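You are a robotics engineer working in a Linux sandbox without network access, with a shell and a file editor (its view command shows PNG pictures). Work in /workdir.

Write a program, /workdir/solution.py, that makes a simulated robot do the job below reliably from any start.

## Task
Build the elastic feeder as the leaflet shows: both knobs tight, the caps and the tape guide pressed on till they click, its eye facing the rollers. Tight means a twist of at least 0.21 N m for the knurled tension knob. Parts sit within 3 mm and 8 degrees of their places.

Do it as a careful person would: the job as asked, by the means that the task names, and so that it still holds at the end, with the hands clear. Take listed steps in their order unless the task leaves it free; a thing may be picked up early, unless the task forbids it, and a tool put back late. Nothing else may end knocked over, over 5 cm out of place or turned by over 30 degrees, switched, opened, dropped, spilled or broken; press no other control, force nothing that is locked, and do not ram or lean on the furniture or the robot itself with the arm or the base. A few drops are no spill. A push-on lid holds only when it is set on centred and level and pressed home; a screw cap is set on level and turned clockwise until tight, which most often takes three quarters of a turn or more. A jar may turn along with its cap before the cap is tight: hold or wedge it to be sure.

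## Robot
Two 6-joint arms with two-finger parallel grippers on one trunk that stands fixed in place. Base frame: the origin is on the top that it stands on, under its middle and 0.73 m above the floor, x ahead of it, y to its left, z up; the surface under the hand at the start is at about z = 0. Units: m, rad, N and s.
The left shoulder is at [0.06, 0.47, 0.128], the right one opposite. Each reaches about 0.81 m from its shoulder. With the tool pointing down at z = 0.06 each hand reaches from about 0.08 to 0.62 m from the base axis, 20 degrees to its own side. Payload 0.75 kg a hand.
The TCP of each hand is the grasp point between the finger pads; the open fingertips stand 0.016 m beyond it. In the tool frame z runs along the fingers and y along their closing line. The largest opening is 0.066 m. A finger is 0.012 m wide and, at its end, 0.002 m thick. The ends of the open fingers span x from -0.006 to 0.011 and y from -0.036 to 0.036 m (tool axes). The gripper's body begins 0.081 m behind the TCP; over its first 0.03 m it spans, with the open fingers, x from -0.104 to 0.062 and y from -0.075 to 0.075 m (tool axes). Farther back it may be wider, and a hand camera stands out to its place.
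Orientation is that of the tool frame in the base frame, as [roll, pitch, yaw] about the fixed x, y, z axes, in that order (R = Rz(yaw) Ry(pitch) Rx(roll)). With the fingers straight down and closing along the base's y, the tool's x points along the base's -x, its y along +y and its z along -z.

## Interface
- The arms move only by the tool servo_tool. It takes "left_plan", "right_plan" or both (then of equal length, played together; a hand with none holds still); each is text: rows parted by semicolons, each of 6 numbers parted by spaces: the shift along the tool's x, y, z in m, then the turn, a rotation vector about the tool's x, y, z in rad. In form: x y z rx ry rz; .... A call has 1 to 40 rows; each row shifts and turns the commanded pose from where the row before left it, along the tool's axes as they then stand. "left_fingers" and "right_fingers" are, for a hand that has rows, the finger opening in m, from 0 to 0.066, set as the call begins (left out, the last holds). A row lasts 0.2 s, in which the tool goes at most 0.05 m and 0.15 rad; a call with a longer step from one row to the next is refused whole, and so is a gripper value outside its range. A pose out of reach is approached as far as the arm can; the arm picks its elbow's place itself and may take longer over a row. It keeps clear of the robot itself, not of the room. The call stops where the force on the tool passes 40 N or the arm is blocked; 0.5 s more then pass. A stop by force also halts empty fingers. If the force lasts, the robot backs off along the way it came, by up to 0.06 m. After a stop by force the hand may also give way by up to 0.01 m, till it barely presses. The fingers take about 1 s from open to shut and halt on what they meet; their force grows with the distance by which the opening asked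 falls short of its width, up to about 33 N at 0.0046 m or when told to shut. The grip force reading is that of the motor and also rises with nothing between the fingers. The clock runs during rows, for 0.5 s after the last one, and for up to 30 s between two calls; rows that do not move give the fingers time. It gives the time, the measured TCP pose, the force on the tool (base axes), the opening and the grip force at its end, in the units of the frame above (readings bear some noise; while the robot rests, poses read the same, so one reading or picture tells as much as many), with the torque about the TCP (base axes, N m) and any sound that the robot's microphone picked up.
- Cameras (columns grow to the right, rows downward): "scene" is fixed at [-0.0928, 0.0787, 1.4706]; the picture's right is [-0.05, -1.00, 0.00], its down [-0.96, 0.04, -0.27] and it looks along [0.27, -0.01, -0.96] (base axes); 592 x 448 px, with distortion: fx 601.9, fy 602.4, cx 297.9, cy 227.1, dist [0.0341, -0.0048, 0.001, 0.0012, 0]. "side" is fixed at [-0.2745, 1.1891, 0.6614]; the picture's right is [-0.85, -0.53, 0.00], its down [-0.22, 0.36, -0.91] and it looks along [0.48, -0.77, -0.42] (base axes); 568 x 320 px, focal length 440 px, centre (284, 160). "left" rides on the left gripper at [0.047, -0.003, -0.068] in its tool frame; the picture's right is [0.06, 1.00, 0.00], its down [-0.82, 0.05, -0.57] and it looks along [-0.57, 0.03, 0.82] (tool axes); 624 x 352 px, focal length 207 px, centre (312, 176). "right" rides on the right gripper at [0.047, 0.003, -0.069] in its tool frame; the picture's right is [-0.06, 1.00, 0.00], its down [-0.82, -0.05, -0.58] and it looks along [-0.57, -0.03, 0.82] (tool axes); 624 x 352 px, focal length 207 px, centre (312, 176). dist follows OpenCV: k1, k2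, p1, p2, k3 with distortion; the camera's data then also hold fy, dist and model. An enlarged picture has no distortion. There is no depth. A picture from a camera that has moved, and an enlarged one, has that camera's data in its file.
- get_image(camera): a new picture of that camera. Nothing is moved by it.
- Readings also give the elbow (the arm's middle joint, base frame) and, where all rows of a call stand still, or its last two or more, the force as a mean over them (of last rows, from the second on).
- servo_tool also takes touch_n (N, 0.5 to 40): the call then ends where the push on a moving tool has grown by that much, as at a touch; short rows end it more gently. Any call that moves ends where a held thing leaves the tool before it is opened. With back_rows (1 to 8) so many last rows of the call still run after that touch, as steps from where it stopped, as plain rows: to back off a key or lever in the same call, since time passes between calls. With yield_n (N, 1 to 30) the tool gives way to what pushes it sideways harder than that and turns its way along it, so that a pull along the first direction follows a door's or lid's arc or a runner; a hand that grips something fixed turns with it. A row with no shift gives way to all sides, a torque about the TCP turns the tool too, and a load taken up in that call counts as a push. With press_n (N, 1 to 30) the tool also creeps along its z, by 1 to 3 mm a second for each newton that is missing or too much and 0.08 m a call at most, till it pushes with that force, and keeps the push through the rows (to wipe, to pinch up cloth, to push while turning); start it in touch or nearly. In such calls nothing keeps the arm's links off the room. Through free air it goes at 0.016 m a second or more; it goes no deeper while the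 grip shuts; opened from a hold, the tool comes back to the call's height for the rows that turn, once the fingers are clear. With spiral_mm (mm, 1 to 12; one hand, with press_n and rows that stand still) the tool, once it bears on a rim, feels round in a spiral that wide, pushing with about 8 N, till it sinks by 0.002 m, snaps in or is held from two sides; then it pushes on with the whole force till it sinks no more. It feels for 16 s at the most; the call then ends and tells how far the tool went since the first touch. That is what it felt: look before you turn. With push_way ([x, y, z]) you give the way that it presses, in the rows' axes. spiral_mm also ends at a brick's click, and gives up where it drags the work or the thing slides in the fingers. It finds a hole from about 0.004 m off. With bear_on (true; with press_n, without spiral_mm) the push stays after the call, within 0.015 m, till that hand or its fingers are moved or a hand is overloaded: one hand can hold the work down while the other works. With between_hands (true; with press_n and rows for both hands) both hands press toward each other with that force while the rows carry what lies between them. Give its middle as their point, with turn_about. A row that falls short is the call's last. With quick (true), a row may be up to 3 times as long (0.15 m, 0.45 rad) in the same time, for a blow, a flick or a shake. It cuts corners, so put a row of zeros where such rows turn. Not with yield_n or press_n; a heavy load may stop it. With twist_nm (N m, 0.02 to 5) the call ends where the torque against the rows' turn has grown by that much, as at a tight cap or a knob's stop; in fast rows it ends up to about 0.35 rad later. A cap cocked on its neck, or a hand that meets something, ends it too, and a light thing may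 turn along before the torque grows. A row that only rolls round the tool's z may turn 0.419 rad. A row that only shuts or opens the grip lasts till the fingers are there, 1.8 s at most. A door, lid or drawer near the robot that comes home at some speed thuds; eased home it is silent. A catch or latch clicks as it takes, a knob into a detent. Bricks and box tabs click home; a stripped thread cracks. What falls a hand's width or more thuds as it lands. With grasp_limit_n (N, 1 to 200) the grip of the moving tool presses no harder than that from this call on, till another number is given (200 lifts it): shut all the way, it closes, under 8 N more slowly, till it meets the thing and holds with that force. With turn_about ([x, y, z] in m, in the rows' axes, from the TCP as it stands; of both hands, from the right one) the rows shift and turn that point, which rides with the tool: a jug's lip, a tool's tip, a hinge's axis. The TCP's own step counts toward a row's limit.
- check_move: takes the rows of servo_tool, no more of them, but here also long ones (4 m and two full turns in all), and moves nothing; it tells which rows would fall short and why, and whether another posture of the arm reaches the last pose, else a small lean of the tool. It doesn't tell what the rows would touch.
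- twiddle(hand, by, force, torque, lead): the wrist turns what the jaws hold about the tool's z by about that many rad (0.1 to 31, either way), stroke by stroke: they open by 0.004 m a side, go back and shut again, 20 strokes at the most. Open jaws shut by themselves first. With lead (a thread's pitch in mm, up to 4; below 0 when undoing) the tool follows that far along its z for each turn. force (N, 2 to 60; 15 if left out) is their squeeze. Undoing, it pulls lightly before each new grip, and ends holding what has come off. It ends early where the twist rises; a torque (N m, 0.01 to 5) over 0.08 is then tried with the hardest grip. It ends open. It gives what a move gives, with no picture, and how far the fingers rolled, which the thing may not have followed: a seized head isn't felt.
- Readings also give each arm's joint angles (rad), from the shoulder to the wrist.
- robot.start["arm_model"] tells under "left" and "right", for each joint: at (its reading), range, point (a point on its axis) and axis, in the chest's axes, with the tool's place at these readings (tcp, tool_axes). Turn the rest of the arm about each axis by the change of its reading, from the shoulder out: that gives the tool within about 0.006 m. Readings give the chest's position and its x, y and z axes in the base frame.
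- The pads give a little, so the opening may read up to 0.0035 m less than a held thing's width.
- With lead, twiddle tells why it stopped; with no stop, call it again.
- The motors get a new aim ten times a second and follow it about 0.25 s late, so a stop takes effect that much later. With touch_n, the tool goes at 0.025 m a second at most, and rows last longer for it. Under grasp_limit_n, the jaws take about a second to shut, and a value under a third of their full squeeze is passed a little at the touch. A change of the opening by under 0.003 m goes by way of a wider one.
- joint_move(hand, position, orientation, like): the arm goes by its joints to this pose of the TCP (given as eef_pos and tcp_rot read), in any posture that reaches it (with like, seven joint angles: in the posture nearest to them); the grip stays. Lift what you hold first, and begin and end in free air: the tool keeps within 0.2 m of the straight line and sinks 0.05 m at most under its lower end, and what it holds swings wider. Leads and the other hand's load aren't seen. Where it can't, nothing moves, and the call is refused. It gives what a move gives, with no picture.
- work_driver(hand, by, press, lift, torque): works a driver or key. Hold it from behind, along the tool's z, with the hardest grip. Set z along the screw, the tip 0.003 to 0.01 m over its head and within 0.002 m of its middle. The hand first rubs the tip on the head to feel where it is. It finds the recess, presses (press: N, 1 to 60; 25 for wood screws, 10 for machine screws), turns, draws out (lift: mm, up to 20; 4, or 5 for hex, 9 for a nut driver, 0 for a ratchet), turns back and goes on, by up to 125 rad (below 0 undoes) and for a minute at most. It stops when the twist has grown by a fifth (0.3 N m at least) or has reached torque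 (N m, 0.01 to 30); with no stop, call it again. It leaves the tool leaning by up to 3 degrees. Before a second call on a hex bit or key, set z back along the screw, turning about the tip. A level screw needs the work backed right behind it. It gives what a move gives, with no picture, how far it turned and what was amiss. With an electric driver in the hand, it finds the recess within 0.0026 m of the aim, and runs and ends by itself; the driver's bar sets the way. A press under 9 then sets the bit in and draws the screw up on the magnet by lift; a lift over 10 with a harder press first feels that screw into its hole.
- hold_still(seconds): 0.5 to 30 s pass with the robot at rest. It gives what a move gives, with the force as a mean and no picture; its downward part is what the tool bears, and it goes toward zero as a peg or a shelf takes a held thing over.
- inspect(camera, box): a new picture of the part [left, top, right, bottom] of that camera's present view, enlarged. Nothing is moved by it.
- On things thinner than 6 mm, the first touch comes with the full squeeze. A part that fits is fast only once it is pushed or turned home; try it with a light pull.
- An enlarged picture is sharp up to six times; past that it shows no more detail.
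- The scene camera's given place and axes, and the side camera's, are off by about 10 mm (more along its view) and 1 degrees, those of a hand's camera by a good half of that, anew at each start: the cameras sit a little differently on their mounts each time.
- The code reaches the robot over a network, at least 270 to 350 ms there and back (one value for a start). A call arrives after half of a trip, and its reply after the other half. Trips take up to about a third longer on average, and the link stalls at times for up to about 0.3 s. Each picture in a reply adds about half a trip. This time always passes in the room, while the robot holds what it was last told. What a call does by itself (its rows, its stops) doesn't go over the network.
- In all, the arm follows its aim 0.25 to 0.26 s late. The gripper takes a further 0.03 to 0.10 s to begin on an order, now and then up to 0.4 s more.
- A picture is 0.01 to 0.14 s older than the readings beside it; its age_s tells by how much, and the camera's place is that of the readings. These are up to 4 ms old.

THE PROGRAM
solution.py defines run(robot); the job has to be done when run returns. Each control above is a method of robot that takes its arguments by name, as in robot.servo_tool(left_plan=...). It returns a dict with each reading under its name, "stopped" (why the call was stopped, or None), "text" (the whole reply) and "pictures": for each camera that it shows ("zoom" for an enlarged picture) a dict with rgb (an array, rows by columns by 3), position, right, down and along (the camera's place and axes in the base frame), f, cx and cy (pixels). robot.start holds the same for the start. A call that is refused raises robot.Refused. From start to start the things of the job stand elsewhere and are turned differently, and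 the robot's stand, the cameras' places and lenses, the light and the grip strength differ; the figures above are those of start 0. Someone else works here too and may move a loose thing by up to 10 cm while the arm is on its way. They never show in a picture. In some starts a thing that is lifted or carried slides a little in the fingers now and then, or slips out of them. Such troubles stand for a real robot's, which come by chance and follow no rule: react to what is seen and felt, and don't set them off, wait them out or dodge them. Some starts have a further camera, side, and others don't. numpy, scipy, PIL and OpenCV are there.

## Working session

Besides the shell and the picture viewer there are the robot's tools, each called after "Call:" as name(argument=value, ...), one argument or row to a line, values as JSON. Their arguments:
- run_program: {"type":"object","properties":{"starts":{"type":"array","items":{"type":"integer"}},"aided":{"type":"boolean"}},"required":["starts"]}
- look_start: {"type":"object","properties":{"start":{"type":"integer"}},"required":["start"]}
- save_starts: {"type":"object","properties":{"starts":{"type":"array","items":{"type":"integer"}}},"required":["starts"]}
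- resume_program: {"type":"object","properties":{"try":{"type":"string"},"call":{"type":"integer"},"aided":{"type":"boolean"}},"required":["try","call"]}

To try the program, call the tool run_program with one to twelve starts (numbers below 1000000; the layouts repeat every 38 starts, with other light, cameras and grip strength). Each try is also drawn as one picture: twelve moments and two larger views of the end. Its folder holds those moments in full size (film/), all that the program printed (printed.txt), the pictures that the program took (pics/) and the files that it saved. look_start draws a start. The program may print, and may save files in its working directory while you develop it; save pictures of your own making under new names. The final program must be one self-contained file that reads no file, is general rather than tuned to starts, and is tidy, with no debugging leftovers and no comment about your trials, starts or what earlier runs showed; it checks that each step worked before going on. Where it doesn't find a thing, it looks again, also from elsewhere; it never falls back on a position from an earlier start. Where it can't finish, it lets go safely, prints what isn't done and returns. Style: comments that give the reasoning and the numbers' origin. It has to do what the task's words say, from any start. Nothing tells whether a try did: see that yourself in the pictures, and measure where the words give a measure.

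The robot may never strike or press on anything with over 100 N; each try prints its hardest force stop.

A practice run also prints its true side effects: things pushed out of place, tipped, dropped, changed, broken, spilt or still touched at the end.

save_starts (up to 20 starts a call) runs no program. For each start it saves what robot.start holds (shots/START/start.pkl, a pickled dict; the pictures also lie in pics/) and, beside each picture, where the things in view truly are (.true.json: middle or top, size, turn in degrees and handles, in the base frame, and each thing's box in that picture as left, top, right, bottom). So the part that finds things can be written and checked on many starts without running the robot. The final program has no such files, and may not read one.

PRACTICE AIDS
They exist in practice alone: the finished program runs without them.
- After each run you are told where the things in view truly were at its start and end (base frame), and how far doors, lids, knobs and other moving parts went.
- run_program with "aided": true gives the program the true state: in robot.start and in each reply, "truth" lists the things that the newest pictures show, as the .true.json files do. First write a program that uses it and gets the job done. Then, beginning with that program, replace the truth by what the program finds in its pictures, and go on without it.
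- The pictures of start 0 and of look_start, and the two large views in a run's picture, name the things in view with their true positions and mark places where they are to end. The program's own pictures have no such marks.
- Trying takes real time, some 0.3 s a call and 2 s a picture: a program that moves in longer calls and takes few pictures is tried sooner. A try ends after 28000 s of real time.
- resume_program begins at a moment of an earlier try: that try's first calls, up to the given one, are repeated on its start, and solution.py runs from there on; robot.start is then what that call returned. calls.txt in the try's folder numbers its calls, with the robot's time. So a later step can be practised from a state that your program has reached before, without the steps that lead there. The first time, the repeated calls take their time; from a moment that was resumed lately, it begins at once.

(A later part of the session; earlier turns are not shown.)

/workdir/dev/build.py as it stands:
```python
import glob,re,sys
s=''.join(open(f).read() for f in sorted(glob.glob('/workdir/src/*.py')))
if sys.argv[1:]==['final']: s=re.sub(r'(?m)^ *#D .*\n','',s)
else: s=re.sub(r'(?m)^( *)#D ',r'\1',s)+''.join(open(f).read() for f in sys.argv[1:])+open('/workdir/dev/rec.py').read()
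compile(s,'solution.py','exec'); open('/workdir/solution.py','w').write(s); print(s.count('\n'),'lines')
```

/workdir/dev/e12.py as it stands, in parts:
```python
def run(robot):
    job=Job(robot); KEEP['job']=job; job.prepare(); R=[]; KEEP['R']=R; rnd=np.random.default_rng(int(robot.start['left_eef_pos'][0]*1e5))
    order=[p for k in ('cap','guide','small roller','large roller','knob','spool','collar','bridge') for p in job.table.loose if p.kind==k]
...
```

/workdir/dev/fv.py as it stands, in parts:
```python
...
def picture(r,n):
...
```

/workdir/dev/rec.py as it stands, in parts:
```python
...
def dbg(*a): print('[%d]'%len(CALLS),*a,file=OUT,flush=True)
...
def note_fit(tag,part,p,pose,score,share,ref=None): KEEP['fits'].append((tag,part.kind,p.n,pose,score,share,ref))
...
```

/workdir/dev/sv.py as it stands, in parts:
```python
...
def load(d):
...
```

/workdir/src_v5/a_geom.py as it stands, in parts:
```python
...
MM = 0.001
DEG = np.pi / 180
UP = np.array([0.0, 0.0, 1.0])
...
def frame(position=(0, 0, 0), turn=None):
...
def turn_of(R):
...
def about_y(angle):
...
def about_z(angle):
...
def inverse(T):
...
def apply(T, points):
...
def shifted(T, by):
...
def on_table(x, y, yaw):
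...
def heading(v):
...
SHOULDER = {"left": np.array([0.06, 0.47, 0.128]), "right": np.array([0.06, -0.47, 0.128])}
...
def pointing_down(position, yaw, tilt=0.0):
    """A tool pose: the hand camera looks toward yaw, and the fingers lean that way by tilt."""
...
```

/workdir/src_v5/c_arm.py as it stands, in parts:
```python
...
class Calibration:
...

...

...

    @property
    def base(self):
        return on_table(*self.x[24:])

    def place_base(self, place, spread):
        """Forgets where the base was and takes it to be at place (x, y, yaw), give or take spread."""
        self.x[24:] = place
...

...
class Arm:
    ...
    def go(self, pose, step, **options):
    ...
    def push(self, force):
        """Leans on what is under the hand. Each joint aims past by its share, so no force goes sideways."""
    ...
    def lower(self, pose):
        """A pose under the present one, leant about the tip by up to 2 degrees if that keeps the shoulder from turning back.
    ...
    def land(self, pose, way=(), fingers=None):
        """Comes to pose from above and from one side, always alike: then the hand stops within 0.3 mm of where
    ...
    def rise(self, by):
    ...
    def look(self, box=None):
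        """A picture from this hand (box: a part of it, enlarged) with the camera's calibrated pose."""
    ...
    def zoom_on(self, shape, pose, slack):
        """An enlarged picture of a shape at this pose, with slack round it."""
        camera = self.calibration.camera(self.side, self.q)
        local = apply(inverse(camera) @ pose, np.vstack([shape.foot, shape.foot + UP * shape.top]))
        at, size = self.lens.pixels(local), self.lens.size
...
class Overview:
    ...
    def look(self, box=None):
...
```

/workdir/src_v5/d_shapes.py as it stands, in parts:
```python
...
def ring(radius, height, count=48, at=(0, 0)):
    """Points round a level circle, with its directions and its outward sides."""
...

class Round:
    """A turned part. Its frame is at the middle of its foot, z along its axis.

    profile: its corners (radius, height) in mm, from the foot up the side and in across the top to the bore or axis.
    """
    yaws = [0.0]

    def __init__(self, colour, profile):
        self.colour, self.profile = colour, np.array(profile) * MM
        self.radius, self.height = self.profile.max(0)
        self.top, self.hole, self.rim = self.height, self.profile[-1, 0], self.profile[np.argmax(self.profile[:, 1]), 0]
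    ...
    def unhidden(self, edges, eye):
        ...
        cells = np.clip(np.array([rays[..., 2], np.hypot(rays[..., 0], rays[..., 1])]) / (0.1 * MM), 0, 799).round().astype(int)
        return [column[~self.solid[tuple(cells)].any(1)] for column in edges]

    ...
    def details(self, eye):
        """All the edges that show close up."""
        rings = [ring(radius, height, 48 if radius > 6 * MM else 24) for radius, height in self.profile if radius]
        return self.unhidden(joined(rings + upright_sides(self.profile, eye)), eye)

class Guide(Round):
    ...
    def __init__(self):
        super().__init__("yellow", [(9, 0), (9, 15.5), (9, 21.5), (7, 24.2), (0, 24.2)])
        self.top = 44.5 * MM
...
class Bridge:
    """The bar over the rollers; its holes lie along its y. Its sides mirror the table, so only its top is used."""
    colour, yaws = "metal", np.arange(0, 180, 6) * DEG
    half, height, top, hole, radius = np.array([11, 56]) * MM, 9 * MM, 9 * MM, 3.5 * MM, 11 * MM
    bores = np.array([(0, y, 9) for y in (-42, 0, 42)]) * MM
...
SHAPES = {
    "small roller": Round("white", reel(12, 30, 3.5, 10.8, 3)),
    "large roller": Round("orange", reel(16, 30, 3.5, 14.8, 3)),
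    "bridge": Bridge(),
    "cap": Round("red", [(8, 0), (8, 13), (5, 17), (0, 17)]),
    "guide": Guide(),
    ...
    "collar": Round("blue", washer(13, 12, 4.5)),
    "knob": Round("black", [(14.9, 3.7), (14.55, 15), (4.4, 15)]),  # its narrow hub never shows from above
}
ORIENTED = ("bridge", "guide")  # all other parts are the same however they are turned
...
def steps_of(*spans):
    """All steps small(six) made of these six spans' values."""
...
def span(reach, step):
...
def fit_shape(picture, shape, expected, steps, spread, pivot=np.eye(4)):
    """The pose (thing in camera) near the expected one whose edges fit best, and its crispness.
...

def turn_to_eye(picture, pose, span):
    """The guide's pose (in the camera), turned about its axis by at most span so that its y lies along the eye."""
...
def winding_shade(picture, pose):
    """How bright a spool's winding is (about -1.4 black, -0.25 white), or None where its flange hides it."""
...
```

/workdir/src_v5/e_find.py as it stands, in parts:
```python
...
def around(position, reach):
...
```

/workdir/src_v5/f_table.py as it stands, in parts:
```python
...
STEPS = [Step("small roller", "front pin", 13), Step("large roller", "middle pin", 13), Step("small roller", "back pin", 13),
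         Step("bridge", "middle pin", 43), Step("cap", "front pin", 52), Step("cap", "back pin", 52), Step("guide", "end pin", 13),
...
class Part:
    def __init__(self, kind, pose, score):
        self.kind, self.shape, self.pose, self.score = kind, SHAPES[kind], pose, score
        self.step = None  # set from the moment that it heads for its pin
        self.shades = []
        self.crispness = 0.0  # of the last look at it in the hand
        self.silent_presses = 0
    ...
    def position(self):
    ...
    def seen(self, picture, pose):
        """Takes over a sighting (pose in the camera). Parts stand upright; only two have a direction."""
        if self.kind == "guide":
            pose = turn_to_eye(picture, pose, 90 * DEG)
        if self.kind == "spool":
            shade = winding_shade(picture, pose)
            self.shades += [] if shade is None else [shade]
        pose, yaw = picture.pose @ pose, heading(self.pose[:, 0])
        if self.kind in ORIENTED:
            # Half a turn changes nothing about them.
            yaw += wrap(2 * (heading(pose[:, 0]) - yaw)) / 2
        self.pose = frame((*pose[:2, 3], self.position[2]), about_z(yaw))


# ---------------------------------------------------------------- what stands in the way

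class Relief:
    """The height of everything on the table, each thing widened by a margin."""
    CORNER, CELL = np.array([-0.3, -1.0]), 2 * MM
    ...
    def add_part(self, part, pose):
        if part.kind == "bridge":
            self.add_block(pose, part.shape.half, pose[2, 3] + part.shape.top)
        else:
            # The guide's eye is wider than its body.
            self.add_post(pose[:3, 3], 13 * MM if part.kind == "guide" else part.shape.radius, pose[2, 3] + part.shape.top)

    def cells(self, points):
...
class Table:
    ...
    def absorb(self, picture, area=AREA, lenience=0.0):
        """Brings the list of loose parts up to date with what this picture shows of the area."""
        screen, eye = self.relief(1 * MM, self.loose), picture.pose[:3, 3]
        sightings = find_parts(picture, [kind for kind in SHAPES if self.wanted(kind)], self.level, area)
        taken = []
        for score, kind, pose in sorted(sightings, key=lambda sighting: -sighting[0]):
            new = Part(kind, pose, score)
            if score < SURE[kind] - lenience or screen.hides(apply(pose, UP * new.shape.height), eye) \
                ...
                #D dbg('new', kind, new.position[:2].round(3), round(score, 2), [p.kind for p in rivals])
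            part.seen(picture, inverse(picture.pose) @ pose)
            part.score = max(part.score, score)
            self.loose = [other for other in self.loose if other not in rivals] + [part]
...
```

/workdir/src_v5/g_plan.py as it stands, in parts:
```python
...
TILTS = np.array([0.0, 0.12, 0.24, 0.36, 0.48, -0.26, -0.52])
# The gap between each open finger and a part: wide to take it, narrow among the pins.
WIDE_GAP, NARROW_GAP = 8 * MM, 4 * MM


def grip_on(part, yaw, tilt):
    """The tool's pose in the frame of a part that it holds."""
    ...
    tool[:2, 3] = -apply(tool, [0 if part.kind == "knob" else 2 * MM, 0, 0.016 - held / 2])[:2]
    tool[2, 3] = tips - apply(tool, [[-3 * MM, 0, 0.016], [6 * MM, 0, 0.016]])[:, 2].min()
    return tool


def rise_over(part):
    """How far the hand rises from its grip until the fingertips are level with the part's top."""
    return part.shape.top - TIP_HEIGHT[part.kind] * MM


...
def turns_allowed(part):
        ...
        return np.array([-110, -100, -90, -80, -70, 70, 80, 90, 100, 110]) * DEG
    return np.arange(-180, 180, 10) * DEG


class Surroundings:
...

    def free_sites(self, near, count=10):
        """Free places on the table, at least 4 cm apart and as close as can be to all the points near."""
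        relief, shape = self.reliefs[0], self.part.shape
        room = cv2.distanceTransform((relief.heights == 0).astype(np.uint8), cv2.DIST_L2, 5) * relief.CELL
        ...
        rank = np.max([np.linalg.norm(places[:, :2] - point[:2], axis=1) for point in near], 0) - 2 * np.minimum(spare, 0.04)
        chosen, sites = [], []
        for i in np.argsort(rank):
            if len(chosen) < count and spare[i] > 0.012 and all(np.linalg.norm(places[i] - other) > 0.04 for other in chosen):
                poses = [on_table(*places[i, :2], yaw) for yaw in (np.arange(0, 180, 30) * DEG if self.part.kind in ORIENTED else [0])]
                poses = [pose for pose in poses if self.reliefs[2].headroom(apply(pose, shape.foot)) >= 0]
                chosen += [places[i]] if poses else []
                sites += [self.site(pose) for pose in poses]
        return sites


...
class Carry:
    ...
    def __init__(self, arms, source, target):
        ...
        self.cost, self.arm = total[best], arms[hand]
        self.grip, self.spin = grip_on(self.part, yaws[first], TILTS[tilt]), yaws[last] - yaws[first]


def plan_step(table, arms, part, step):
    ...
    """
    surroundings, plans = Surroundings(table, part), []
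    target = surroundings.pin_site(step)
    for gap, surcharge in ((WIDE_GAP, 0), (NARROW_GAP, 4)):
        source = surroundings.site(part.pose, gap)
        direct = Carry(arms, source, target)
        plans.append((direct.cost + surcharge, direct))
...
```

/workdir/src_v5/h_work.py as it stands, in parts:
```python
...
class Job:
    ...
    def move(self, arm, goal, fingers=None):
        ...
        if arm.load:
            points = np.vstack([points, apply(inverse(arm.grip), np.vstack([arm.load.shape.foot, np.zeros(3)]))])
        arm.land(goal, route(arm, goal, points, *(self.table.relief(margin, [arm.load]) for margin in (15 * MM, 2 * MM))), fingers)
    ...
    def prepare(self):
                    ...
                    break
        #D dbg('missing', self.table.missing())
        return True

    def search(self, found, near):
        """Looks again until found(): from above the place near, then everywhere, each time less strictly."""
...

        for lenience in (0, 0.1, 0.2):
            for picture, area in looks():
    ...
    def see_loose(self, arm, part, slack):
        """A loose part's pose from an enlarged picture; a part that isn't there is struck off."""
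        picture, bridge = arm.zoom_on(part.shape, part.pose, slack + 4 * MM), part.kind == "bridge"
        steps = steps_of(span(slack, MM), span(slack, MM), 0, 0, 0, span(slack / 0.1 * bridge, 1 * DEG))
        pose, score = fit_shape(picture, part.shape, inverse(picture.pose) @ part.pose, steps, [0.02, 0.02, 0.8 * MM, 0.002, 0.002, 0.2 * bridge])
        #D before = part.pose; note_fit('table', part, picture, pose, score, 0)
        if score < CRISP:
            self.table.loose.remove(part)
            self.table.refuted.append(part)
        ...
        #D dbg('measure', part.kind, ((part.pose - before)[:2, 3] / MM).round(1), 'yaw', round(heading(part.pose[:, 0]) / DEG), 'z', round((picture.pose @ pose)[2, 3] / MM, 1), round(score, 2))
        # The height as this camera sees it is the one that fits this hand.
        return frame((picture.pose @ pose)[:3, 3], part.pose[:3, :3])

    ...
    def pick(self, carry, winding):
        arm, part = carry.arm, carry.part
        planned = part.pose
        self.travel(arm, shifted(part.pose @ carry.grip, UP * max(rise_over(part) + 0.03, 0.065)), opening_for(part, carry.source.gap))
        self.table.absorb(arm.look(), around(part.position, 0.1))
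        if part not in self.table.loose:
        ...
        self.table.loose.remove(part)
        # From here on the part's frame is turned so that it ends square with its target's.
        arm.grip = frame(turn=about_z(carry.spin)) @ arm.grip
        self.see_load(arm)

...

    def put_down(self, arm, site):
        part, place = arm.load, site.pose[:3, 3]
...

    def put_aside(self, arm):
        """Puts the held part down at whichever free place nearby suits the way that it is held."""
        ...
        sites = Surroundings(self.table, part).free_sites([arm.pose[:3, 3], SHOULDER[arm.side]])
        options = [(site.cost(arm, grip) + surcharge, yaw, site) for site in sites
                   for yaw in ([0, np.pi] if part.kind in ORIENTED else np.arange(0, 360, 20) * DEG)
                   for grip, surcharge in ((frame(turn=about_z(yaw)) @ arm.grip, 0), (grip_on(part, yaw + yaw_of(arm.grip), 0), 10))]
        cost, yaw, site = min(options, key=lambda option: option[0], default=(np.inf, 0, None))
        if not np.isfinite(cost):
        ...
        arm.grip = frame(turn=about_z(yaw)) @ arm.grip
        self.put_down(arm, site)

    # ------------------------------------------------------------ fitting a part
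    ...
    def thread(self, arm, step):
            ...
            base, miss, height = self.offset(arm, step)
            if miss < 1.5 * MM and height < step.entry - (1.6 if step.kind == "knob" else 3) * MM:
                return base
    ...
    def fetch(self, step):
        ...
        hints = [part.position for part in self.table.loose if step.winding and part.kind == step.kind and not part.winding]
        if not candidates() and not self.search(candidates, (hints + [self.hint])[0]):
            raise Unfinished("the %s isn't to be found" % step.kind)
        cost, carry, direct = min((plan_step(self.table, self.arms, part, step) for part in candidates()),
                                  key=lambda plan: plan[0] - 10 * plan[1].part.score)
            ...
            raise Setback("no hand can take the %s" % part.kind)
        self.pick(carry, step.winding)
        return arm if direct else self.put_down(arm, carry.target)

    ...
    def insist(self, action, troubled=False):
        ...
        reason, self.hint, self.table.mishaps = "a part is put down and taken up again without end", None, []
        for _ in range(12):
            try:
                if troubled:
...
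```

```bash
cd /workdir && python - <<'EOF'
import re
def sub(path, old, new, count=1):
    s=open(path).read()
    assert s.count(old)>=1, (path, old)
    assert count!=1 or s.count(old)==1, (path, old, s.count(old))
    open(path,'w').write(s.replace(old,new))

# ---- shapes
f='src/d_shapes.py'
sub(f,'''class Round:
    """A turned part. Its frame is at the middle of its foot, z along its axis.

    profile: its corners (radius, height) in mm, from the foot up the side and in across the top to the bore or axis.
    """
    yaws = [0.0]

    def __init__(self, colour, profile):
        self.colour, self.profile = colour, np.array(profile) * MM
''','''# How far the axis of a part that has fallen leans from upright.
ON_SIDE, ON_HEAD = np.pi / 2, np.pi


def attitude(shape, lean):
    """The frame of a part that rests with this lean, in the frame on the table under its middle; its top leans toward x."""
    turn = about_y(lean)
    return frame(UP * (shape.radius if lean == ON_SIDE else shape.height / 2) - turn @ UP * shape.height / 2, turn)


def hull(shape):
    return np.vstack([shape.foot, shape.foot + UP * shape.top])


class Round:
    """A turned part. Its frame is at the middle of its foot, z along its axis.

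    profile: its corners (radius, height) in mm, from the foot up the side and in across the top to the bore or axis.
    underside: those that only show from below. leans: the ways in which it can rest that can be told apart.
    """
    yaws = [0.0]

    def __init__(self, colour, profile, underside=(), leans=(0, ON_SIDE)):
        self.colour, self.profile, self.leans = colour, np.array(profile) * MM, leans
        self.underside = np.array(underside or [(profile[-1][0], 0)]) * MM
''')
sub(f,'''        return [column[~self.solid[tuple(cells)].any(1)] for column in edges]''',
'''        return [column[~(self.solid[tuple(cells)] & (rays[..., 2] > 0)).any(1)] for column in edges]''')
sub(f,'''        rings = [ring(radius, height, 48 if radius > 6 * MM else 24) for radius, height in self.profile if radius]
''','''        corners = np.vstack([self.profile, self.underside]) if eye[2] < 0 else self.profile
        rings = [ring(radius, height, 48 if radius > 6 * MM else 24) for radius, height in corners if radius]
''')
sub(f,'''[(9, 0), (9, 15.5), (9, 21.5), (7, 24.2), (0, 24.2)])''','''[(9, 0), (9, 15.5), (9, 21.5), (7, 24.2), (0, 24.2)], [(3.5, 0)])''')
sub(f,'''    colour, yaws = "metal", np.arange(0, 180, 6) * DEG
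''','''    colour, yaws, leans = "metal", np.arange(0, 180, 6) * DEG, (0,)
''')
sub(f,'''Round("red", [(8, 0), (8, 13), (5, 17), (0, 17)]),''','''Round("red", [(8, 0), (8, 13), (5, 17), (0, 17)], [(3.5, 0)], (0, ON_SIDE, ON_HEAD)),''')
sub(f,'''Round("black", [(14.9, 3.7), (14.55, 15), (4.4, 15)]),  # its narrow hub never shows from above''',
'''Round("black", [(14.9, 3.7), (14.55, 15), (4.4, 15)], [(8, 3.7), (8, 0), (4.4, 0)], (0, ON_SIDE, ON_HEAD)),''')
sub(f,'''def turn_to_eye(''','''def fit_resting(picture, shape, place, lean, slack):
    """The crispness and the frame on the table (in the camera) of a part that rests with this lean near place."""
    turns = lean == ON_SIDE or isinstance(shape, Bridge)
    steps = steps_of(span(slack, MM), span(slack, MM), 0, 0, 0, span(6 * DEG * turns, 6 * DEG if lean else 1 * DEG))
    pivot = inverse(attitude(shape, lean))
    pose, score = fit_shape(picture, shape, inverse(picture.pose) @ place @ inverse(pivot), steps,
                            [0.02, 0.02, 0.8 * MM, 0.002, 0.002, 0.2 * turns], pivot)
    return score, pose @ pivot


def turn_to_eye(''')

# ---- arm
sub('src/c_arm.py','''np.vstack([shape.foot, shape.foot + UP * shape.top]))''','''hull(shape))''')

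# ---- table
f='src/f_table.py'
sub(f,'''        self.step = None  # set from the moment that it heads for its pin
''','''        self.step = None  # set from the moment that it heads for its pin
        self.lean, self.doubtful = 0, True  # doubtful: it may have fallen since its last close look
''')
sub(f,'''    @property
    def winding(self):''','''    @property
    def top(self):
        return 2 * self.shape.radius if self.lean == ON_SIDE else self.shape.top

    @property
    def winding(self):''')
sub(f,'''        """Takes over a sighting (pose in the camera). Parts stand upright; only two have a direction."""
        if self.kind == "guide":
            pose = turn_to_eye(picture, pose, 90 * DEG)
        if self.kind == "spool":
            shade = winding_shade(picture, pose)
''','''        """Takes over a sighting (its frame on the table, in the camera). Of upright parts, only two have a direction."""
        if self.kind == "guide" and not self.lean:
            pose = turn_to_eye(picture, pose, 90 * DEG)
        if self.kind == "spool":
            shade = winding_shade(picture, pose @ attitude(self.shape, self.lean))
''')
sub(f,'''        if self.kind in ORIENTED:
            # Half a turn changes nothing about them.
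''','''        if self.lean == ON_SIDE:
            yaw = heading(pose[:, 0])
        elif self.kind in ORIENTED:
            # Half a turn changes nothing about them.
''')
sub(f,'''        self.pose = frame((*pose[:2, 3], self.position[2]), about_z(yaw))
''','''        self.pose = frame((*pose[:2, 3], self.position[2]), about_z(yaw))

    def left_at(self, pose):
        """Notes how the part will come to rest when it is let go on the table in this pose."""
        self.lean, self.doubtful = min(self.shape.leans, key=lambda lean: abs(lean - np.linalg.norm(np.arccos(np.clip(pose[2, 2], -1, 1))))), True
        self.pose = on_table(*apply(pose, UP * self.shape.height / 2)[:2], heading(pose[:, 2 if self.lean == ON_SIDE else 0]))
'''.replace("np.linalg.norm(np.arccos(np.clip(pose[2, 2], -1, 1)))","np.arccos(np.clip(pose[2, 2], -1, 1))"))
sub(f,'''            self.add_block(pose, part.shape.half, pose[2, 3] + part.shape.top)
        else:
            # The guide's eye is wider than its body.
            self.add_post(pose[:3, 3], 13 * MM if part.kind == "guide" else part.shape.radius, pose[2, 3] + part.shape.top)
''','''            self.add_block(pose, part.shape.half, pose[2, 3] + part.top)
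        else:
            # The guide's eye is wider than its body.
            radius = 13 * MM if part.kind == "guide" else part.shape.radius
            length = (part.shape.top - part.shape.height / 2) * (part.lean == ON_SIDE)
            self.add_post(pose[:3, 3], np.hypot(radius, length), pose[2, 3] + part.top)
''')
sub(f,'''        """Brings the list of loose parts up to date with what this picture shows of the area."""
        screen, eye = self.relief(1 * MM, self.loose), picture.pose[:3, 3]
''','''        """Brings the list of loose parts up to date with what this picture shows of the area.

        lenience lowers the score that a missing part needs: one that has fallen looks only roughly like its kind.
        """
        screen, eye = self.relief(1 * MM, self.loose), picture.pose[:3, 3]
''')
sub(f,'''            if score < SURE[kind] - lenience or screen.hides(apply(pose, UP * new.shape.height), eye) \\
                    or any(new.overlaps(part) for part in taken) \\
                    or any(part.kind == kind and new.overlaps(part) and score < part.score + 0.08 - 2 * lenience for part in self.refuted):
                continue
''','''            refuted = sum(part.kind == kind and new.overlaps(part) and score < part.score + 0.08 for part in self.refuted)
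            if score < max(SURE[kind] - lenience * (kind in self.missing()), 0.3) or refuted > (lenience > 0) \\
                    or screen.hides(apply(pose, UP * new.shape.height), eye) or any(new.overlaps(part) for part in taken):
                continue
''')
sub(f,'''            part.seen(picture, inverse(picture.pose) @ pose)
''','''            if not part.lean:
                part.seen(picture, inverse(picture.pose) @ pose)
''')

# ---- plan
f='src/g_plan.py'
sub(f,'''WIDE_GAP, NARROW_GAP = 8 * MM, 4 * MM
''','''WIDE_GAP, NARROW_GAP = 8 * MM, 4 * MM
# The corners of the fingertips in the tool frame, and the most that the hand can lean before its body meets the table.
TIPS, STEEP = np.array([[-3, 0, 16], [6, 0, 16]]) * MM, 40 * DEG
''')
sub(f,'''apply(tool, [[-3 * MM, 0, 0.016], [6 * MM, 0, 0.016]])[:, 2].min()
    return tool
''','''apply(tool, TIPS)[:, 2].min()
    return tool


def grip_across(shape, lean, yaw, tilt):
    """The tool's pose, in the frame on the table under a part with this lean, with the pads' ends on the part's middle."""
    tool = pointing_down((0, 0, 0), yaw, tilt)
    tool[:3, 3] = apply(attitude(shape, lean), UP * shape.height / 2) - apply(tool, [2 * MM, 0, 12 * MM])
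    return shifted(tool, UP * max(0, 2.5 * MM - apply(tool, TIPS)[:, 2].min()))
''')
sub(f,'''    return part.shape.top - TIP_HEIGHT[part.kind] * MM
''','''    return part.top - (2 if part.lean else TIP_HEIGHT[part.kind]) * MM
''')
sub(f,'''        self.grip, self.spin = grip_on(self.part, yaws[first], TILTS[tilt]), yaws[last] - yaws[first]
''','''        self.grip, self.last_grip = (grip_on(self.part, yaws[k], TILTS[tilt]) for k in (first, last))
        self.spin = yaws[last] - yaws[first]


class Righting:
    """The best carry for a fallen part. Taken with the wrist leant toward its top and set down with the wrist leant the
    other way, it makes nearly a quarter turn. Where the hand can't lean so, it is first moved to where it can."""
    TURNS, MOVES = [(np.pi, STEEP), (0, -STEEP)], [(np.pi, 0), (0, 0)]  # the hand's yaw and tilt

    def __init__(self, arms, surroundings):
        self.part, self.cost, self.spin = surroundings.part, np.inf, 0.0
        self.source, shape = surroundings.site(self.part.pose), self.part.shape
        for arm in arms:
            spots = surroundings.free_places([self.part.position, SHOULDER[arm.side]], 20)
            for yaw, tilt in self.TURNS + self.MOVES:
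                grips = [grip_across(shape, self.part.lean, turn, tilt) for turn in ([yaw] if self.part.lean == ON_SIDE else ROUND)]
                grip = min(grips, key=lambda grip: self.source.cost(arm, grip))
                taking, lean = self.source.cost(arm, grip) + 8 * (not tilt), self.part.lean - ON_SIDE * bool(tilt)
                last_grip = grip_across(shape, lean, yaw, -tilt)
                for target in [surroundings.site(on_table(*spot[:2], turn)) for spot in spots for turn in ROUND[::2] if taking < self.cost]:
                    cost = taking + target.cost(arm, last_grip)
                    if lean and cost < self.cost:
                        cost += min(target.cost(arm, grip_across(shape, lean, *turn)) for turn in self.TURNS)
                    if cost < self.cost:
                        self.cost, self.arm, self.grip, self.target, self.last_grip = cost, arm, grip, target, last_grip
''')
sub(f,'''    return np.arange(-180, 180, 10) * DEG
''','''    return ROUND
''')
sub(f,'''# The gap between each open finger''','''ROUND = np.arange(-180, 180, 10) * DEG
# The gap between each open finger''')
sub(f,'''    def free_sites(self, near, count=10):
        """Free places on the table, at least 4 cm apart and as close as can be to all the points near."""
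''','''    def free_places(self, near, count):
        """Free places on the table, at least 4 cm apart and as close as can be to all the points near."""
''')
sub(f,'''        chosen, sites = [], []
        for i in np.argsort(rank):
            if len(chosen) < count and spare[i] > 0.012 and all(np.linalg.norm(places[i] - other) > 0.04 for other in chosen):
                poses = [on_table(*places[i, :2], yaw) for yaw in (np.arange(0, 180, 30) * DEG if self.part.kind in ORIENTED else [0])]
                poses = [pose for pose in poses if self.reliefs[2].headroom(apply(pose, shape.foot)) >= 0]
                chosen += [places[i]] if poses else []
                sites += [self.site(pose) for pose in poses]
        return sites
''','''        chosen = []
        for i in np.argsort(rank):
            if len(chosen) < count and spare[i] > 0.012 and all(np.linalg.norm(places[i] - other) > 0.04 for other in chosen) \\
                    and self.stands(places[i]):
                chosen.append(places[i])
        return chosen

    def stands(self, place):
        """The poses in which the part has room to stand at this place."""
        poses = [on_table(*place[:2], yaw) for yaw in (np.arange(0, 180, 30) * DEG if self.part.kind in ORIENTED else [0])]
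        return [pose for pose in poses if self.reliefs[2].headroom(apply(pose, self.part.shape.foot)) >= 0]

    def free_sites(self, near):
        return [self.site(pose) for place in self.free_places(near, 10) for pose in self.stands(place)]
''')
sub(f,'''    surroundings, plans = Surroundings(table, part), []
    target =''','''    surroundings, plans = Surroundings(table, part), []
    if part.lean:
        righting = Righting(arms, surroundings)
        return righting.cost + 10, righting, False
    target =''')

# ---- work
f='src/h_work.py'
sub(f,'''apply(inverse(arm.grip), np.vstack([arm.load.shape.foot, np.zeros(3)]))''','''apply(inverse(arm.grip), hull(arm.load.shape))''')
sub(f,'''        #D dbg('missing', self.table.missing())
''','''        #D dbg('missing', self.table.missing())
        for part in self.table.loose:
            part.doubtful = False
''')
sub(f,'''        for lenience in (0, 0.1, 0.2):''','''        for lenience in (0, 0.2, 0.45):''')
sub(f,'''        picture, bridge = arm.zoom_on(part.shape, part.pose, slack + 4 * MM), part.kind == "bridge"
        steps = steps_of(span(slack, MM), span(slack, MM), 0, 0, 0, span(slack / 0.1 * bridge, 1 * DEG))
        pose, score = fit_shape(picture, part.shape, inverse(picture.pose) @ part.pose, steps, [0.02, 0.02, 0.8 * MM, 0.002, 0.002, 0.2 * bridge])
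        #D before = part.pose; note_fit('table', part, picture, pose, score, 0)
        if score < CRISP:
''','''        picture, lean = arm.zoom_on(part.shape, part.pose @ attitude(part.shape, part.lean), slack + 4 * MM), part.lean
        score, pose = fit_resting(picture, part.shape, part.pose, lean, slack)
        if part.doubtful or score < CRISP:
            # Taken for upright, a fallen part seems to be up to 2 cm from where it is.
            picture, part.doubtful = arm.zoom_on(part.shape, part.pose, 0.03), False
            fits = [(*fit_resting(picture, part.shape, part.pose @ frame(turn=about_z(yaw)), other, 0.02), other)
                    for other in part.shape.leans for yaw in (ROUND[::2] if other == ON_SIDE else [0])]
            #D dbg('leans', part.kind, [round(max(f[0] for f in fits if f[2] == o), 2) for o in part.shape.leans], np.round([f[0] for f in fits if f[2] == ON_SIDE], 2)); KEEP.setdefault('exam', []).append((picture.n, part.kind, part.pose))
            score, pose, part.lean = max(fits, key=lambda fit: fit[0] - 0.05 * bool(fit[2]))
        #D before = part.pose; note_fit('table', part, picture, pose @ attitude(part.shape, part.lean), score, 0)
        if score < CRISP:
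''')
sub(f,'''        # The height as this camera sees it is the one that fits this hand.
''','''        if part.lean != lean:
            raise Setback("the %s isn't the way up that was thought" % part.kind)
        # The height as this camera sees it is the one that fits this hand.
''')
sub(f,'''        # From here on the part's frame is turned so that it ends square with its target's.
        arm.grip = frame(turn=about_z(carry.spin)) @ arm.grip
''','''        # From here on the frame is the part's own, turned so that it ends square with its target's.
        arm.grip, part.lean = inverse(attitude(part.shape, part.lean)) @ frame(turn=about_z(carry.spin)) @ arm.grip, 0
''')
s=open(f).read()
a=s.index("    def put_down(self"); b=s.index("    def put_aside(self")
s=s[:a]+'''    def put_down(self, arm, site, grip):
        """Puts the held part down at a site, with the hand as the grip that was planned for there has it."""
        part, place, tool = arm.load, site.pose[:3, 3], site.pose @ grip
        # Something may have been moved there. The view is from the side, since the load hides what is under it.
        view = self.view_of(arm, place, 0.12, 0.2, yaw=np.copysign(1.3, -arm.aim[5]))
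        if view is not None:
            self.travel(arm, view)
            self.table.absorb(arm.look(), around(place, 0.03))
            if self.table.relief(8 * MM, [part]).headroom(apply(site.pose, part.shape.foot)) < 0:
                raise Setback("the place for the %s is taken" % part.kind)
        self.travel(arm, shifted(tool, UP * 0.07))
        self.see_load(arm)
        # A part that has tipped in the fingers is levelled if there is room for that; else it rights itself on the table.
        if np.linalg.norm(turn_of(inverse(grip) @ arm.grip)) < 0.6 and np.isfinite(site.cost(arm, arm.grip)):
            tool = site.pose @ arm.grip
        tool = shifted(tool, -UP * apply(tool, np.vstack([TIPS, apply(inverse(arm.grip), hull(part.shape))]))[:, 2].min())
        arm.land(shifted(tool, UP * 0.012))
        self.check(arm)
        arm.go(arm.lower(tool), step=4 * MM, rest=1)
        arm.push(3)
        if (arm.pose - tool)[2, 3] > 6 * MM:
            raise Setback("the %s didn't get down to the table" % part.kind)
        part.left_at(arm.pose @ inverse(arm.grip))
        self.release(arm, site.gap)
        self.table.loose.append(part)
        arm.rise(rise_over(part) + 0.02)

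'''+s[b:]
open(f,'w').write(s)
sub(f,'''        options = [(site.cost(arm, grip) + surcharge, yaw, site) for site in sites''','''        options = [(site.cost(arm, grip) + surcharge, yaw, site, grip) for site in sites''')
sub(f,'''        cost, yaw, site = min(options, key=lambda option: option[0], default=(np.inf, 0, None))''','''        cost, yaw, site, grip = min(options, key=lambda option: option[0], default=(np.inf, 0, None, None))''')
sub(f,'''        self.put_down(arm, site)
''','''        self.put_down(arm, site, grip)
''')
sub(f,'''            if miss < 1.5 * MM and height < step.entry - (1.6 if step.kind == "knob" else 3) * MM:''',
'''            # A knob sinks only half as far as the others, so it has to be better in line to count as on.
            margin = (1.6 if step.kind == "knob" else 3) * MM
            if miss < margin and height < step.entry - margin:''')
sub(f,'''        if not candidates() and not self.search(candidates, (hints + [self.hint])[0]):
            raise Unfinished("the %s isn't to be found" % step.kind)
''','''        # A dropped part is sought at once, even if its twin would do, since it may lie in the way.
        if not candidates() or step.kind in self.table.missing():
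            self.search(lambda: candidates() and step.kind not in self.table.missing(), (hints + [self.hint])[0])
        if not candidates():
            raise Unfinished("the %s isn't to be found" % step.kind)
''')
sub(f,'''        arm, part = carry.arm, carry.part
        self.hint = part.position
        #D dbg('==', step, arm.side, 'cost %.1f' % cost, 'direct' if direct else 'via %s' % carry.target.pose[:2, 3], part.position[:2].round(3), 'tilt %.2f' % np.arccos(-carry.grip[2, 2]))
''','''        part, self.hint = carry.part, carry.part.position
''')
sub(f,'''        self.pick(carry, step.winding)
        return arm if direct else self.put_down(arm, carry.target)''','''        #D dbg('==', step, carry.arm.side, 'cost %.1f' % cost, 'direct' if direct else 'via %s' % carry.target.pose[:2, 3], part.position[:2].round(3), 'tilt %.2f' % np.arccos(-carry.grip[2, 2]), 'lean %.1f' % part.lean)
        self.pick(carry, step.winding)
        return carry.arm if direct else self.put_down(carry.arm, carry.target, carry.last_grip)''')
sub(f,'''        for _ in range(12):
            try:''','''        for _ in range(20):
            try:''')
EOF
python dev/undef.py; cat dev/ld.py; cat dev/fv.py; cat dev/lg.sh; cat dev/mont.py
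```

```text
undefined set()
attrs ['CDLL', 'all', 'any', 'append', 'as_euler', 'as_matrix', 'as_rotvec', 'astype', 'copy', 'default_rng', 'dump', 'findall', 'format_exc', 'from_euler', 'from_matrix', 'from_rotvec', 'get', 'get_image', 'hold_still', 'inspect', 'inv', 'items', 'join', 'joint_move', 'mallopt', 'max', 'mean', 'min', 'norm', 'pop', 'process_time', 'reduce', 'remove', 'reshape', 'round', 'servo_tool', 'solve', 'sort', 'sum', 'svd', 'time', 'tolist', 'transpose', 'values']
unused []
import sys,pickle,glob,os; sys.path.insert(0,'/workdir/dev'); sys.path.insert(0,'/workdir')
os.environ.setdefault("OPENBLAS_NUM_THREADS","1")
import numpy as np, cv2
cv2.setNumThreads(1)
import ctypes; _l=ctypes.CDLL("libc.so.6"); _l.mallopt(-3,1<<25); _l.mallopt(-1,1<<30)
from PIL import Image
from mont import mont
np.set_printoptions(precision=4,suppress=True,linewidth=200)
def src(*names):
    g={}
    exec(''.join(open(f).read() for f in sorted(glob.glob('/workdir/src/*.py')) if not names or os.path.basename(f)[0] in names),g); return g
class Run:
    def __init__(s,d):
        s.d=d if os.path.isdir(d) else glob.glob('/workdir/runs/'+d)[0]; L=pickle.load(open(s.d+'/log.pkl','rb')); s.start,s.calls,s.keep=L['start'],L['calls'],L['keep']
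        s.files={}
        fs=[f for f in sorted(glob.glob(s.d+'/pics/*.png'),key=lambda f:int(os.path.basename(f).split('_')[0])) if int(os.path.basename(f).split('_')[0])>0]
        idx=[i+1 for i,c in enumerate(s.calls) if isinstance(c[2],dict) and c[2].get('pictures')]
        fs=fs[len(fs)-len(idx):]
        s.files=dict(zip(idx,fs))
    def data(s,n):
        d=dict(list(s.calls[n-1][2]['pictures'].values())[0]); d['rgb']=np.array(Image.open(s.files[n]).convert('RGB')); return d
# view fits: python fv.py run:call ...
from ld import *
G=src('a','b','c','d'); globals().update(G)
RC={}
def getrun(d):
    if d not in RC: RC[d]=Run(d)
    return RC[d]
def picture(r,n):
    p=Picture(r.data(n)); k=r.keep['pics'][n]; p.pose=k[0]; p.tool=k[3]; p.side=k[1]
    if k[4] is not None: p.balance(k[4])
    return p
def overlay(p,shape,pose,col=(0,255,255),im=None):
    im=p.rgb.astype(np.uint8).copy() if im is None else im
    for u in p.pixels(apply(pose,shape.details(inverse(pose)[:3,3])[0])): cv2.circle(im,tuple(np.round(u*8).astype(int).tolist()),8,col,-1,cv2.LINE_AA,3)
    return im
if __name__=='__main__':
    ims=[];labs=[]
    for a in sys.argv[1:]:
        d,ns=a.split(':'); r=getrun(d)
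        for n in map(int,ns.split(',')):
            p=picture(r,n); f=[f for f in r.keep['fits'] if f[2]==n]
            ims.append(overlay(p,SHAPES[f[0][1]],f[0][3]) if f else p.rgb.astype(np.uint8)); labs.append('%s:%d '%(d,n)+('%s %.2f %.2f'%(f[0][0],f[0][4],f[0][5]) if f else ''))
    mont(ims,cols=3 if len(ims)>4 else 2,labels=labs)
#!/bin/bash
# lg.sh run from to [nomoves]
awk -F'[][]' -v a=$2 -v b=$3 '$2>=a && $2<=b' /workdir/runs/$1/dbg.txt | { [ -n "$4" ] && grep -vE "$4" || cat; } | cut -c1-135 | sed -E 's/ +/ /g; s/\[ /[/g; s/ \]/]/g'
import sys
from PIL import Image, ImageDraw
def mont(ims,out='/tmp/a.png',cols=3,labels=None,w=None):
    ims=[Image.open(i) if isinstance(i,str) else Image.fromarray(i) for i in ims]
    if w: ims=[i.resize((w,int(i.height*w/i.width)),Image.LANCZOS) for i in ims]
    w=max(i.width for i in ims)+4; h=max(i.height for i in ims)+4
    W=Image.new('RGB',(w*min(cols,len(ims)),h*((len(ims)+cols-1)//cols)))
    for j,i in enumerate(ims):
        W.paste(i,((j%cols)*w,(j//cols)*h))
        if labels: ImageDraw.Draw(W).text(((j%cols)*w+3,(j//cols)*h+2),str(labels[j]),fill=(255,255,0))
    W.save(out)
if __name__=='__main__':
    mont(sys.argv[1:],labels=[a.split('/')[-1] for a in sys.argv[1:]])
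```

```bash
cd /workdir && cat > dev/e14.py <<'EOF'

def truth_near(robot,arm,part):
    rep_=robot.get_image(camera=arm.side); tr=rep_.get('truth')
    if tr is None: return None
    tr=tr['things'] if isinstance(tr,dict) else tr
    tr=sorted([x for x in tr if part.kind.split()[-1] in x['name']],key=lambda t:np.linalg.norm(np.array(t['centre'][:2])-part.position[:2]))
    return tr and (tr[0]['name'],'tilt',tr[0]['tilt'],'z',tr[0]['centre'][2],'off',np.round(1e3*(np.array(tr[0]['centre'][:2])-part.position[:2])))
def topple(job,part,rnd):
    sur=Surroundings(job.table,part); source=sur.site(part.pose); plans=[]; shape=part.shape; lean=part.lean+ON_SIDE
    for arm in job.arms:
        spots=sur.free_places([part.position,SHOULDER[arm.side]],12)
        for yaw,tilt in ((0,STEEP),(np.pi,-STEEP),(0,0)):
            turns=[yaw] if part.lean==ON_SIDE else ROUND if part.kind!='guide' or not tilt else [np.pi/2,-np.pi/2]
            grip=min([grip_across(shape,part.lean,t,tilt) for t in turns],key=lambda g:source.cost(arm,g))
            c=source.cost(arm,grip)+10*(not tilt); l=lean if tilt else part.lean; last=grip_across(shape,l,yaw,-tilt)
            for spot in spots:
                for t in ROUND[::2]:
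                    site=sur.site(on_table(*spot[:2],t)); plans.append((c+site.cost(arm,last)+rnd.uniform(0,3),arm,grip,site,last))
    class C: pass
    c=C(); c.cost,c.arm,c.grip,c.target,c.last_grip=min(plans,key=lambda p:p[0]); c.part,c.source,c.spin=part,source,0.
    dbg('TOPPLE',part.kind,part.lean,'cost %.1f'%c.cost,c.arm.side)
    if not np.isfinite(c.cost): return False
    job.pick(c,part.winding); job.put_down(c.arm,c.target,c.last_grip); job.lift(c.arm)
    dbg('TOPPLED',part.kind,round(part.lean,2),truth_near(job.arms[0].robot,c.arm,part)); return True
def run(robot):
    job=Job(robot); KEEP['job']=job; job.prepare(); rnd=np.random.default_rng(int(robot.start['left_eef_pos'][0]*1e5))
    for kind,goal in TESTS:
        try:
            parts=[p for p in job.table.loose if p.kind==kind and not p.lean]; part=parts[rnd.integers(len(parts))]
            for _ in range(4):
                if part.lean>=goal or not topple(job,part,rnd): break
            twins=[p for p in job.table.loose if p.kind==kind and p is not part]
            job.table.loose.remove(part); hint=part.position+np.r_[rnd.uniform(-.05,.05,2),0]; truly=part.position
            step=next(s for s in STEPS if s.kind==kind)
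            def action():
                if kind in job.table.missing():
                    if not job.search(lambda:kind not in job.table.missing(),hint): raise Unfinished('not found')
                p=next(p for p in job.table.loose if p.kind==kind and p not in twins)
                dbg('FOUND',kind,round(p.score,2),((p.position-truly)[:2]*1e3).round(),p.lean)
                cost,carry,direct=plan_step(job.table,job.arms,p,step)
                dbg('PLAN %.1f'%cost,type(carry).__name__,carry.arm.side if np.isfinite(cost) else '', 'tilt %.2f'%np.arccos(-carry.grip[2,2]) if np.isfinite(cost) else '')
                if not np.isfinite(cost): raise Unfinished('no plan')
                if not p.lean:
                    arm=carry.arm
                    job.travel(arm, shifted(p.pose @ carry.grip, UP * max(rise_over(p) + 0.03, 0.065)), opening_for(p, carry.source.gap))
                    job.table.absorb(arm.look(), around(p.position, 0.1))
                    if p not in job.table.loose: raise Setback('gone')
                    job.see_loose(arm,p,0.01); dbg('UPRIGHT',kind,truth_near(robot,arm,p)); return True
                job.pick(carry,p.winding); job.put_down(carry.arm,carry.target,carry.last_grip); job.lift(carry.arm)
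                dbg('TURNED',kind,round(p.lean,2),truth_near(robot,carry.arm,p))
            job.insist(action)
        except (Setback,Unfinished) as s:
            dbg('TEST FAILED',kind,s); job.recover()
    job.clear_view()
TESTS=[('knob',ON_HEAD),('cap',ON_SIDE),('guide',ON_SIDE),('small roller',ON_SIDE),('large roller',ON_SIDE),('collar',ON_SIDE),('cap',ON_HEAD),('knob',ON_SIDE)]
EOF
python dev/build.py dev/e14.py
```

```text
2278 lines
```

Call:
run_program(
  starts=[2],
  aided=true,
)

```text
start 2: the program ran to its end; ended at 3022 s after 1382 calls; force stops 0; side effects: none; picture: runs/025_start2/film.png
truly, at the start (base frame, m): feeder base middle [0.239, -0.016, 0.052], turned 108.0 degrees; brake pad middle [0.388, 0.155, 0.004], turned 170.0 degrees; spool plate middle [0.348, 0.457, 0.005], turned 101.0 degrees; black elastic spool middle [0.192, 0.188, 0.026], turned -98.0 degrees; spool collar middle [0.261, 0.249, 0.006], turned -49.0 degrees; brake pad middle [0.423, 0.038, 0.004], turned 130.0 degrees; spool plate middle [0.406, 0.264, 0.005], turned 140.0 degrees; white elastic spool middle [0.576, 0.331, 0.026], turned 86.0 degrees; spool collar middle [0.399, 0.365, 0.006], turned 77.0 degrees; small roller middle [0.39, -0.31, 0.015], turned -4.0 degrees; large roller middle [0.409, -0.093, 0.015], turned -168.0 degrees; small roller middle [0.5, -0.381, 0.015], turned 38.0 degrees; roller bridge middle [0.32, -0.416, 0.005], turned 2.0 degrees; knurled tension knob middle [0.576, -0.279, 0.008], turned 142.0 degrees; knurled tension knob middle [0.144, -0.261, 0.008], turned 126.0 degrees; pin cap middle [0.301, -0.195, 0.009], turned 107.0 degrees
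truly, at the end (base frame, m): feeder base middle [0.239, -0.016, 0.052], turned 108.0 degrees; brake pad middle [0.388, 0.155, 0.004], turned 170.0 degrees; spool plate middle [0.348, 0.457, 0.005], turned 101.0 degrees; black elastic spool middle [0.192, 0.188, 0.026], turned -98.0 degrees; spool collar middle [0.433, 0.456, 0.006], turned -5.0 degrees; brake pad middle [0.423, 0.038, 0.004], turned 130.0 degrees; spool plate middle [0.406, 0.264, 0.005], turned 140.0 degrees; white elastic spool middle [0.576, 0.331, 0.026], turned 86.0 degrees; spool collar middle [0.399, 0.365, 0.006], turned 77.0 degrees; small roller middle [0.451, -0.371, 0.015], turned 1.0 degrees; large roller middle [0.31, 0.156, 0.015], turned -160.0 degrees; small roller middle [0.395, -0.46, 0.015], turned -107.0 degrees; roller bridge middle [0.32, -0.416, 0.005], turned 2.0 degrees; knurled tension knob middle [0.095, -0.204, 0.015], turned 70.0 degrees; knurled tension knob middle [0.144, -0.261, 0.008], turned 126.0 degrees; pin cap middle [0.301, -0.195, 0.009], turned 107.0 degrees
```

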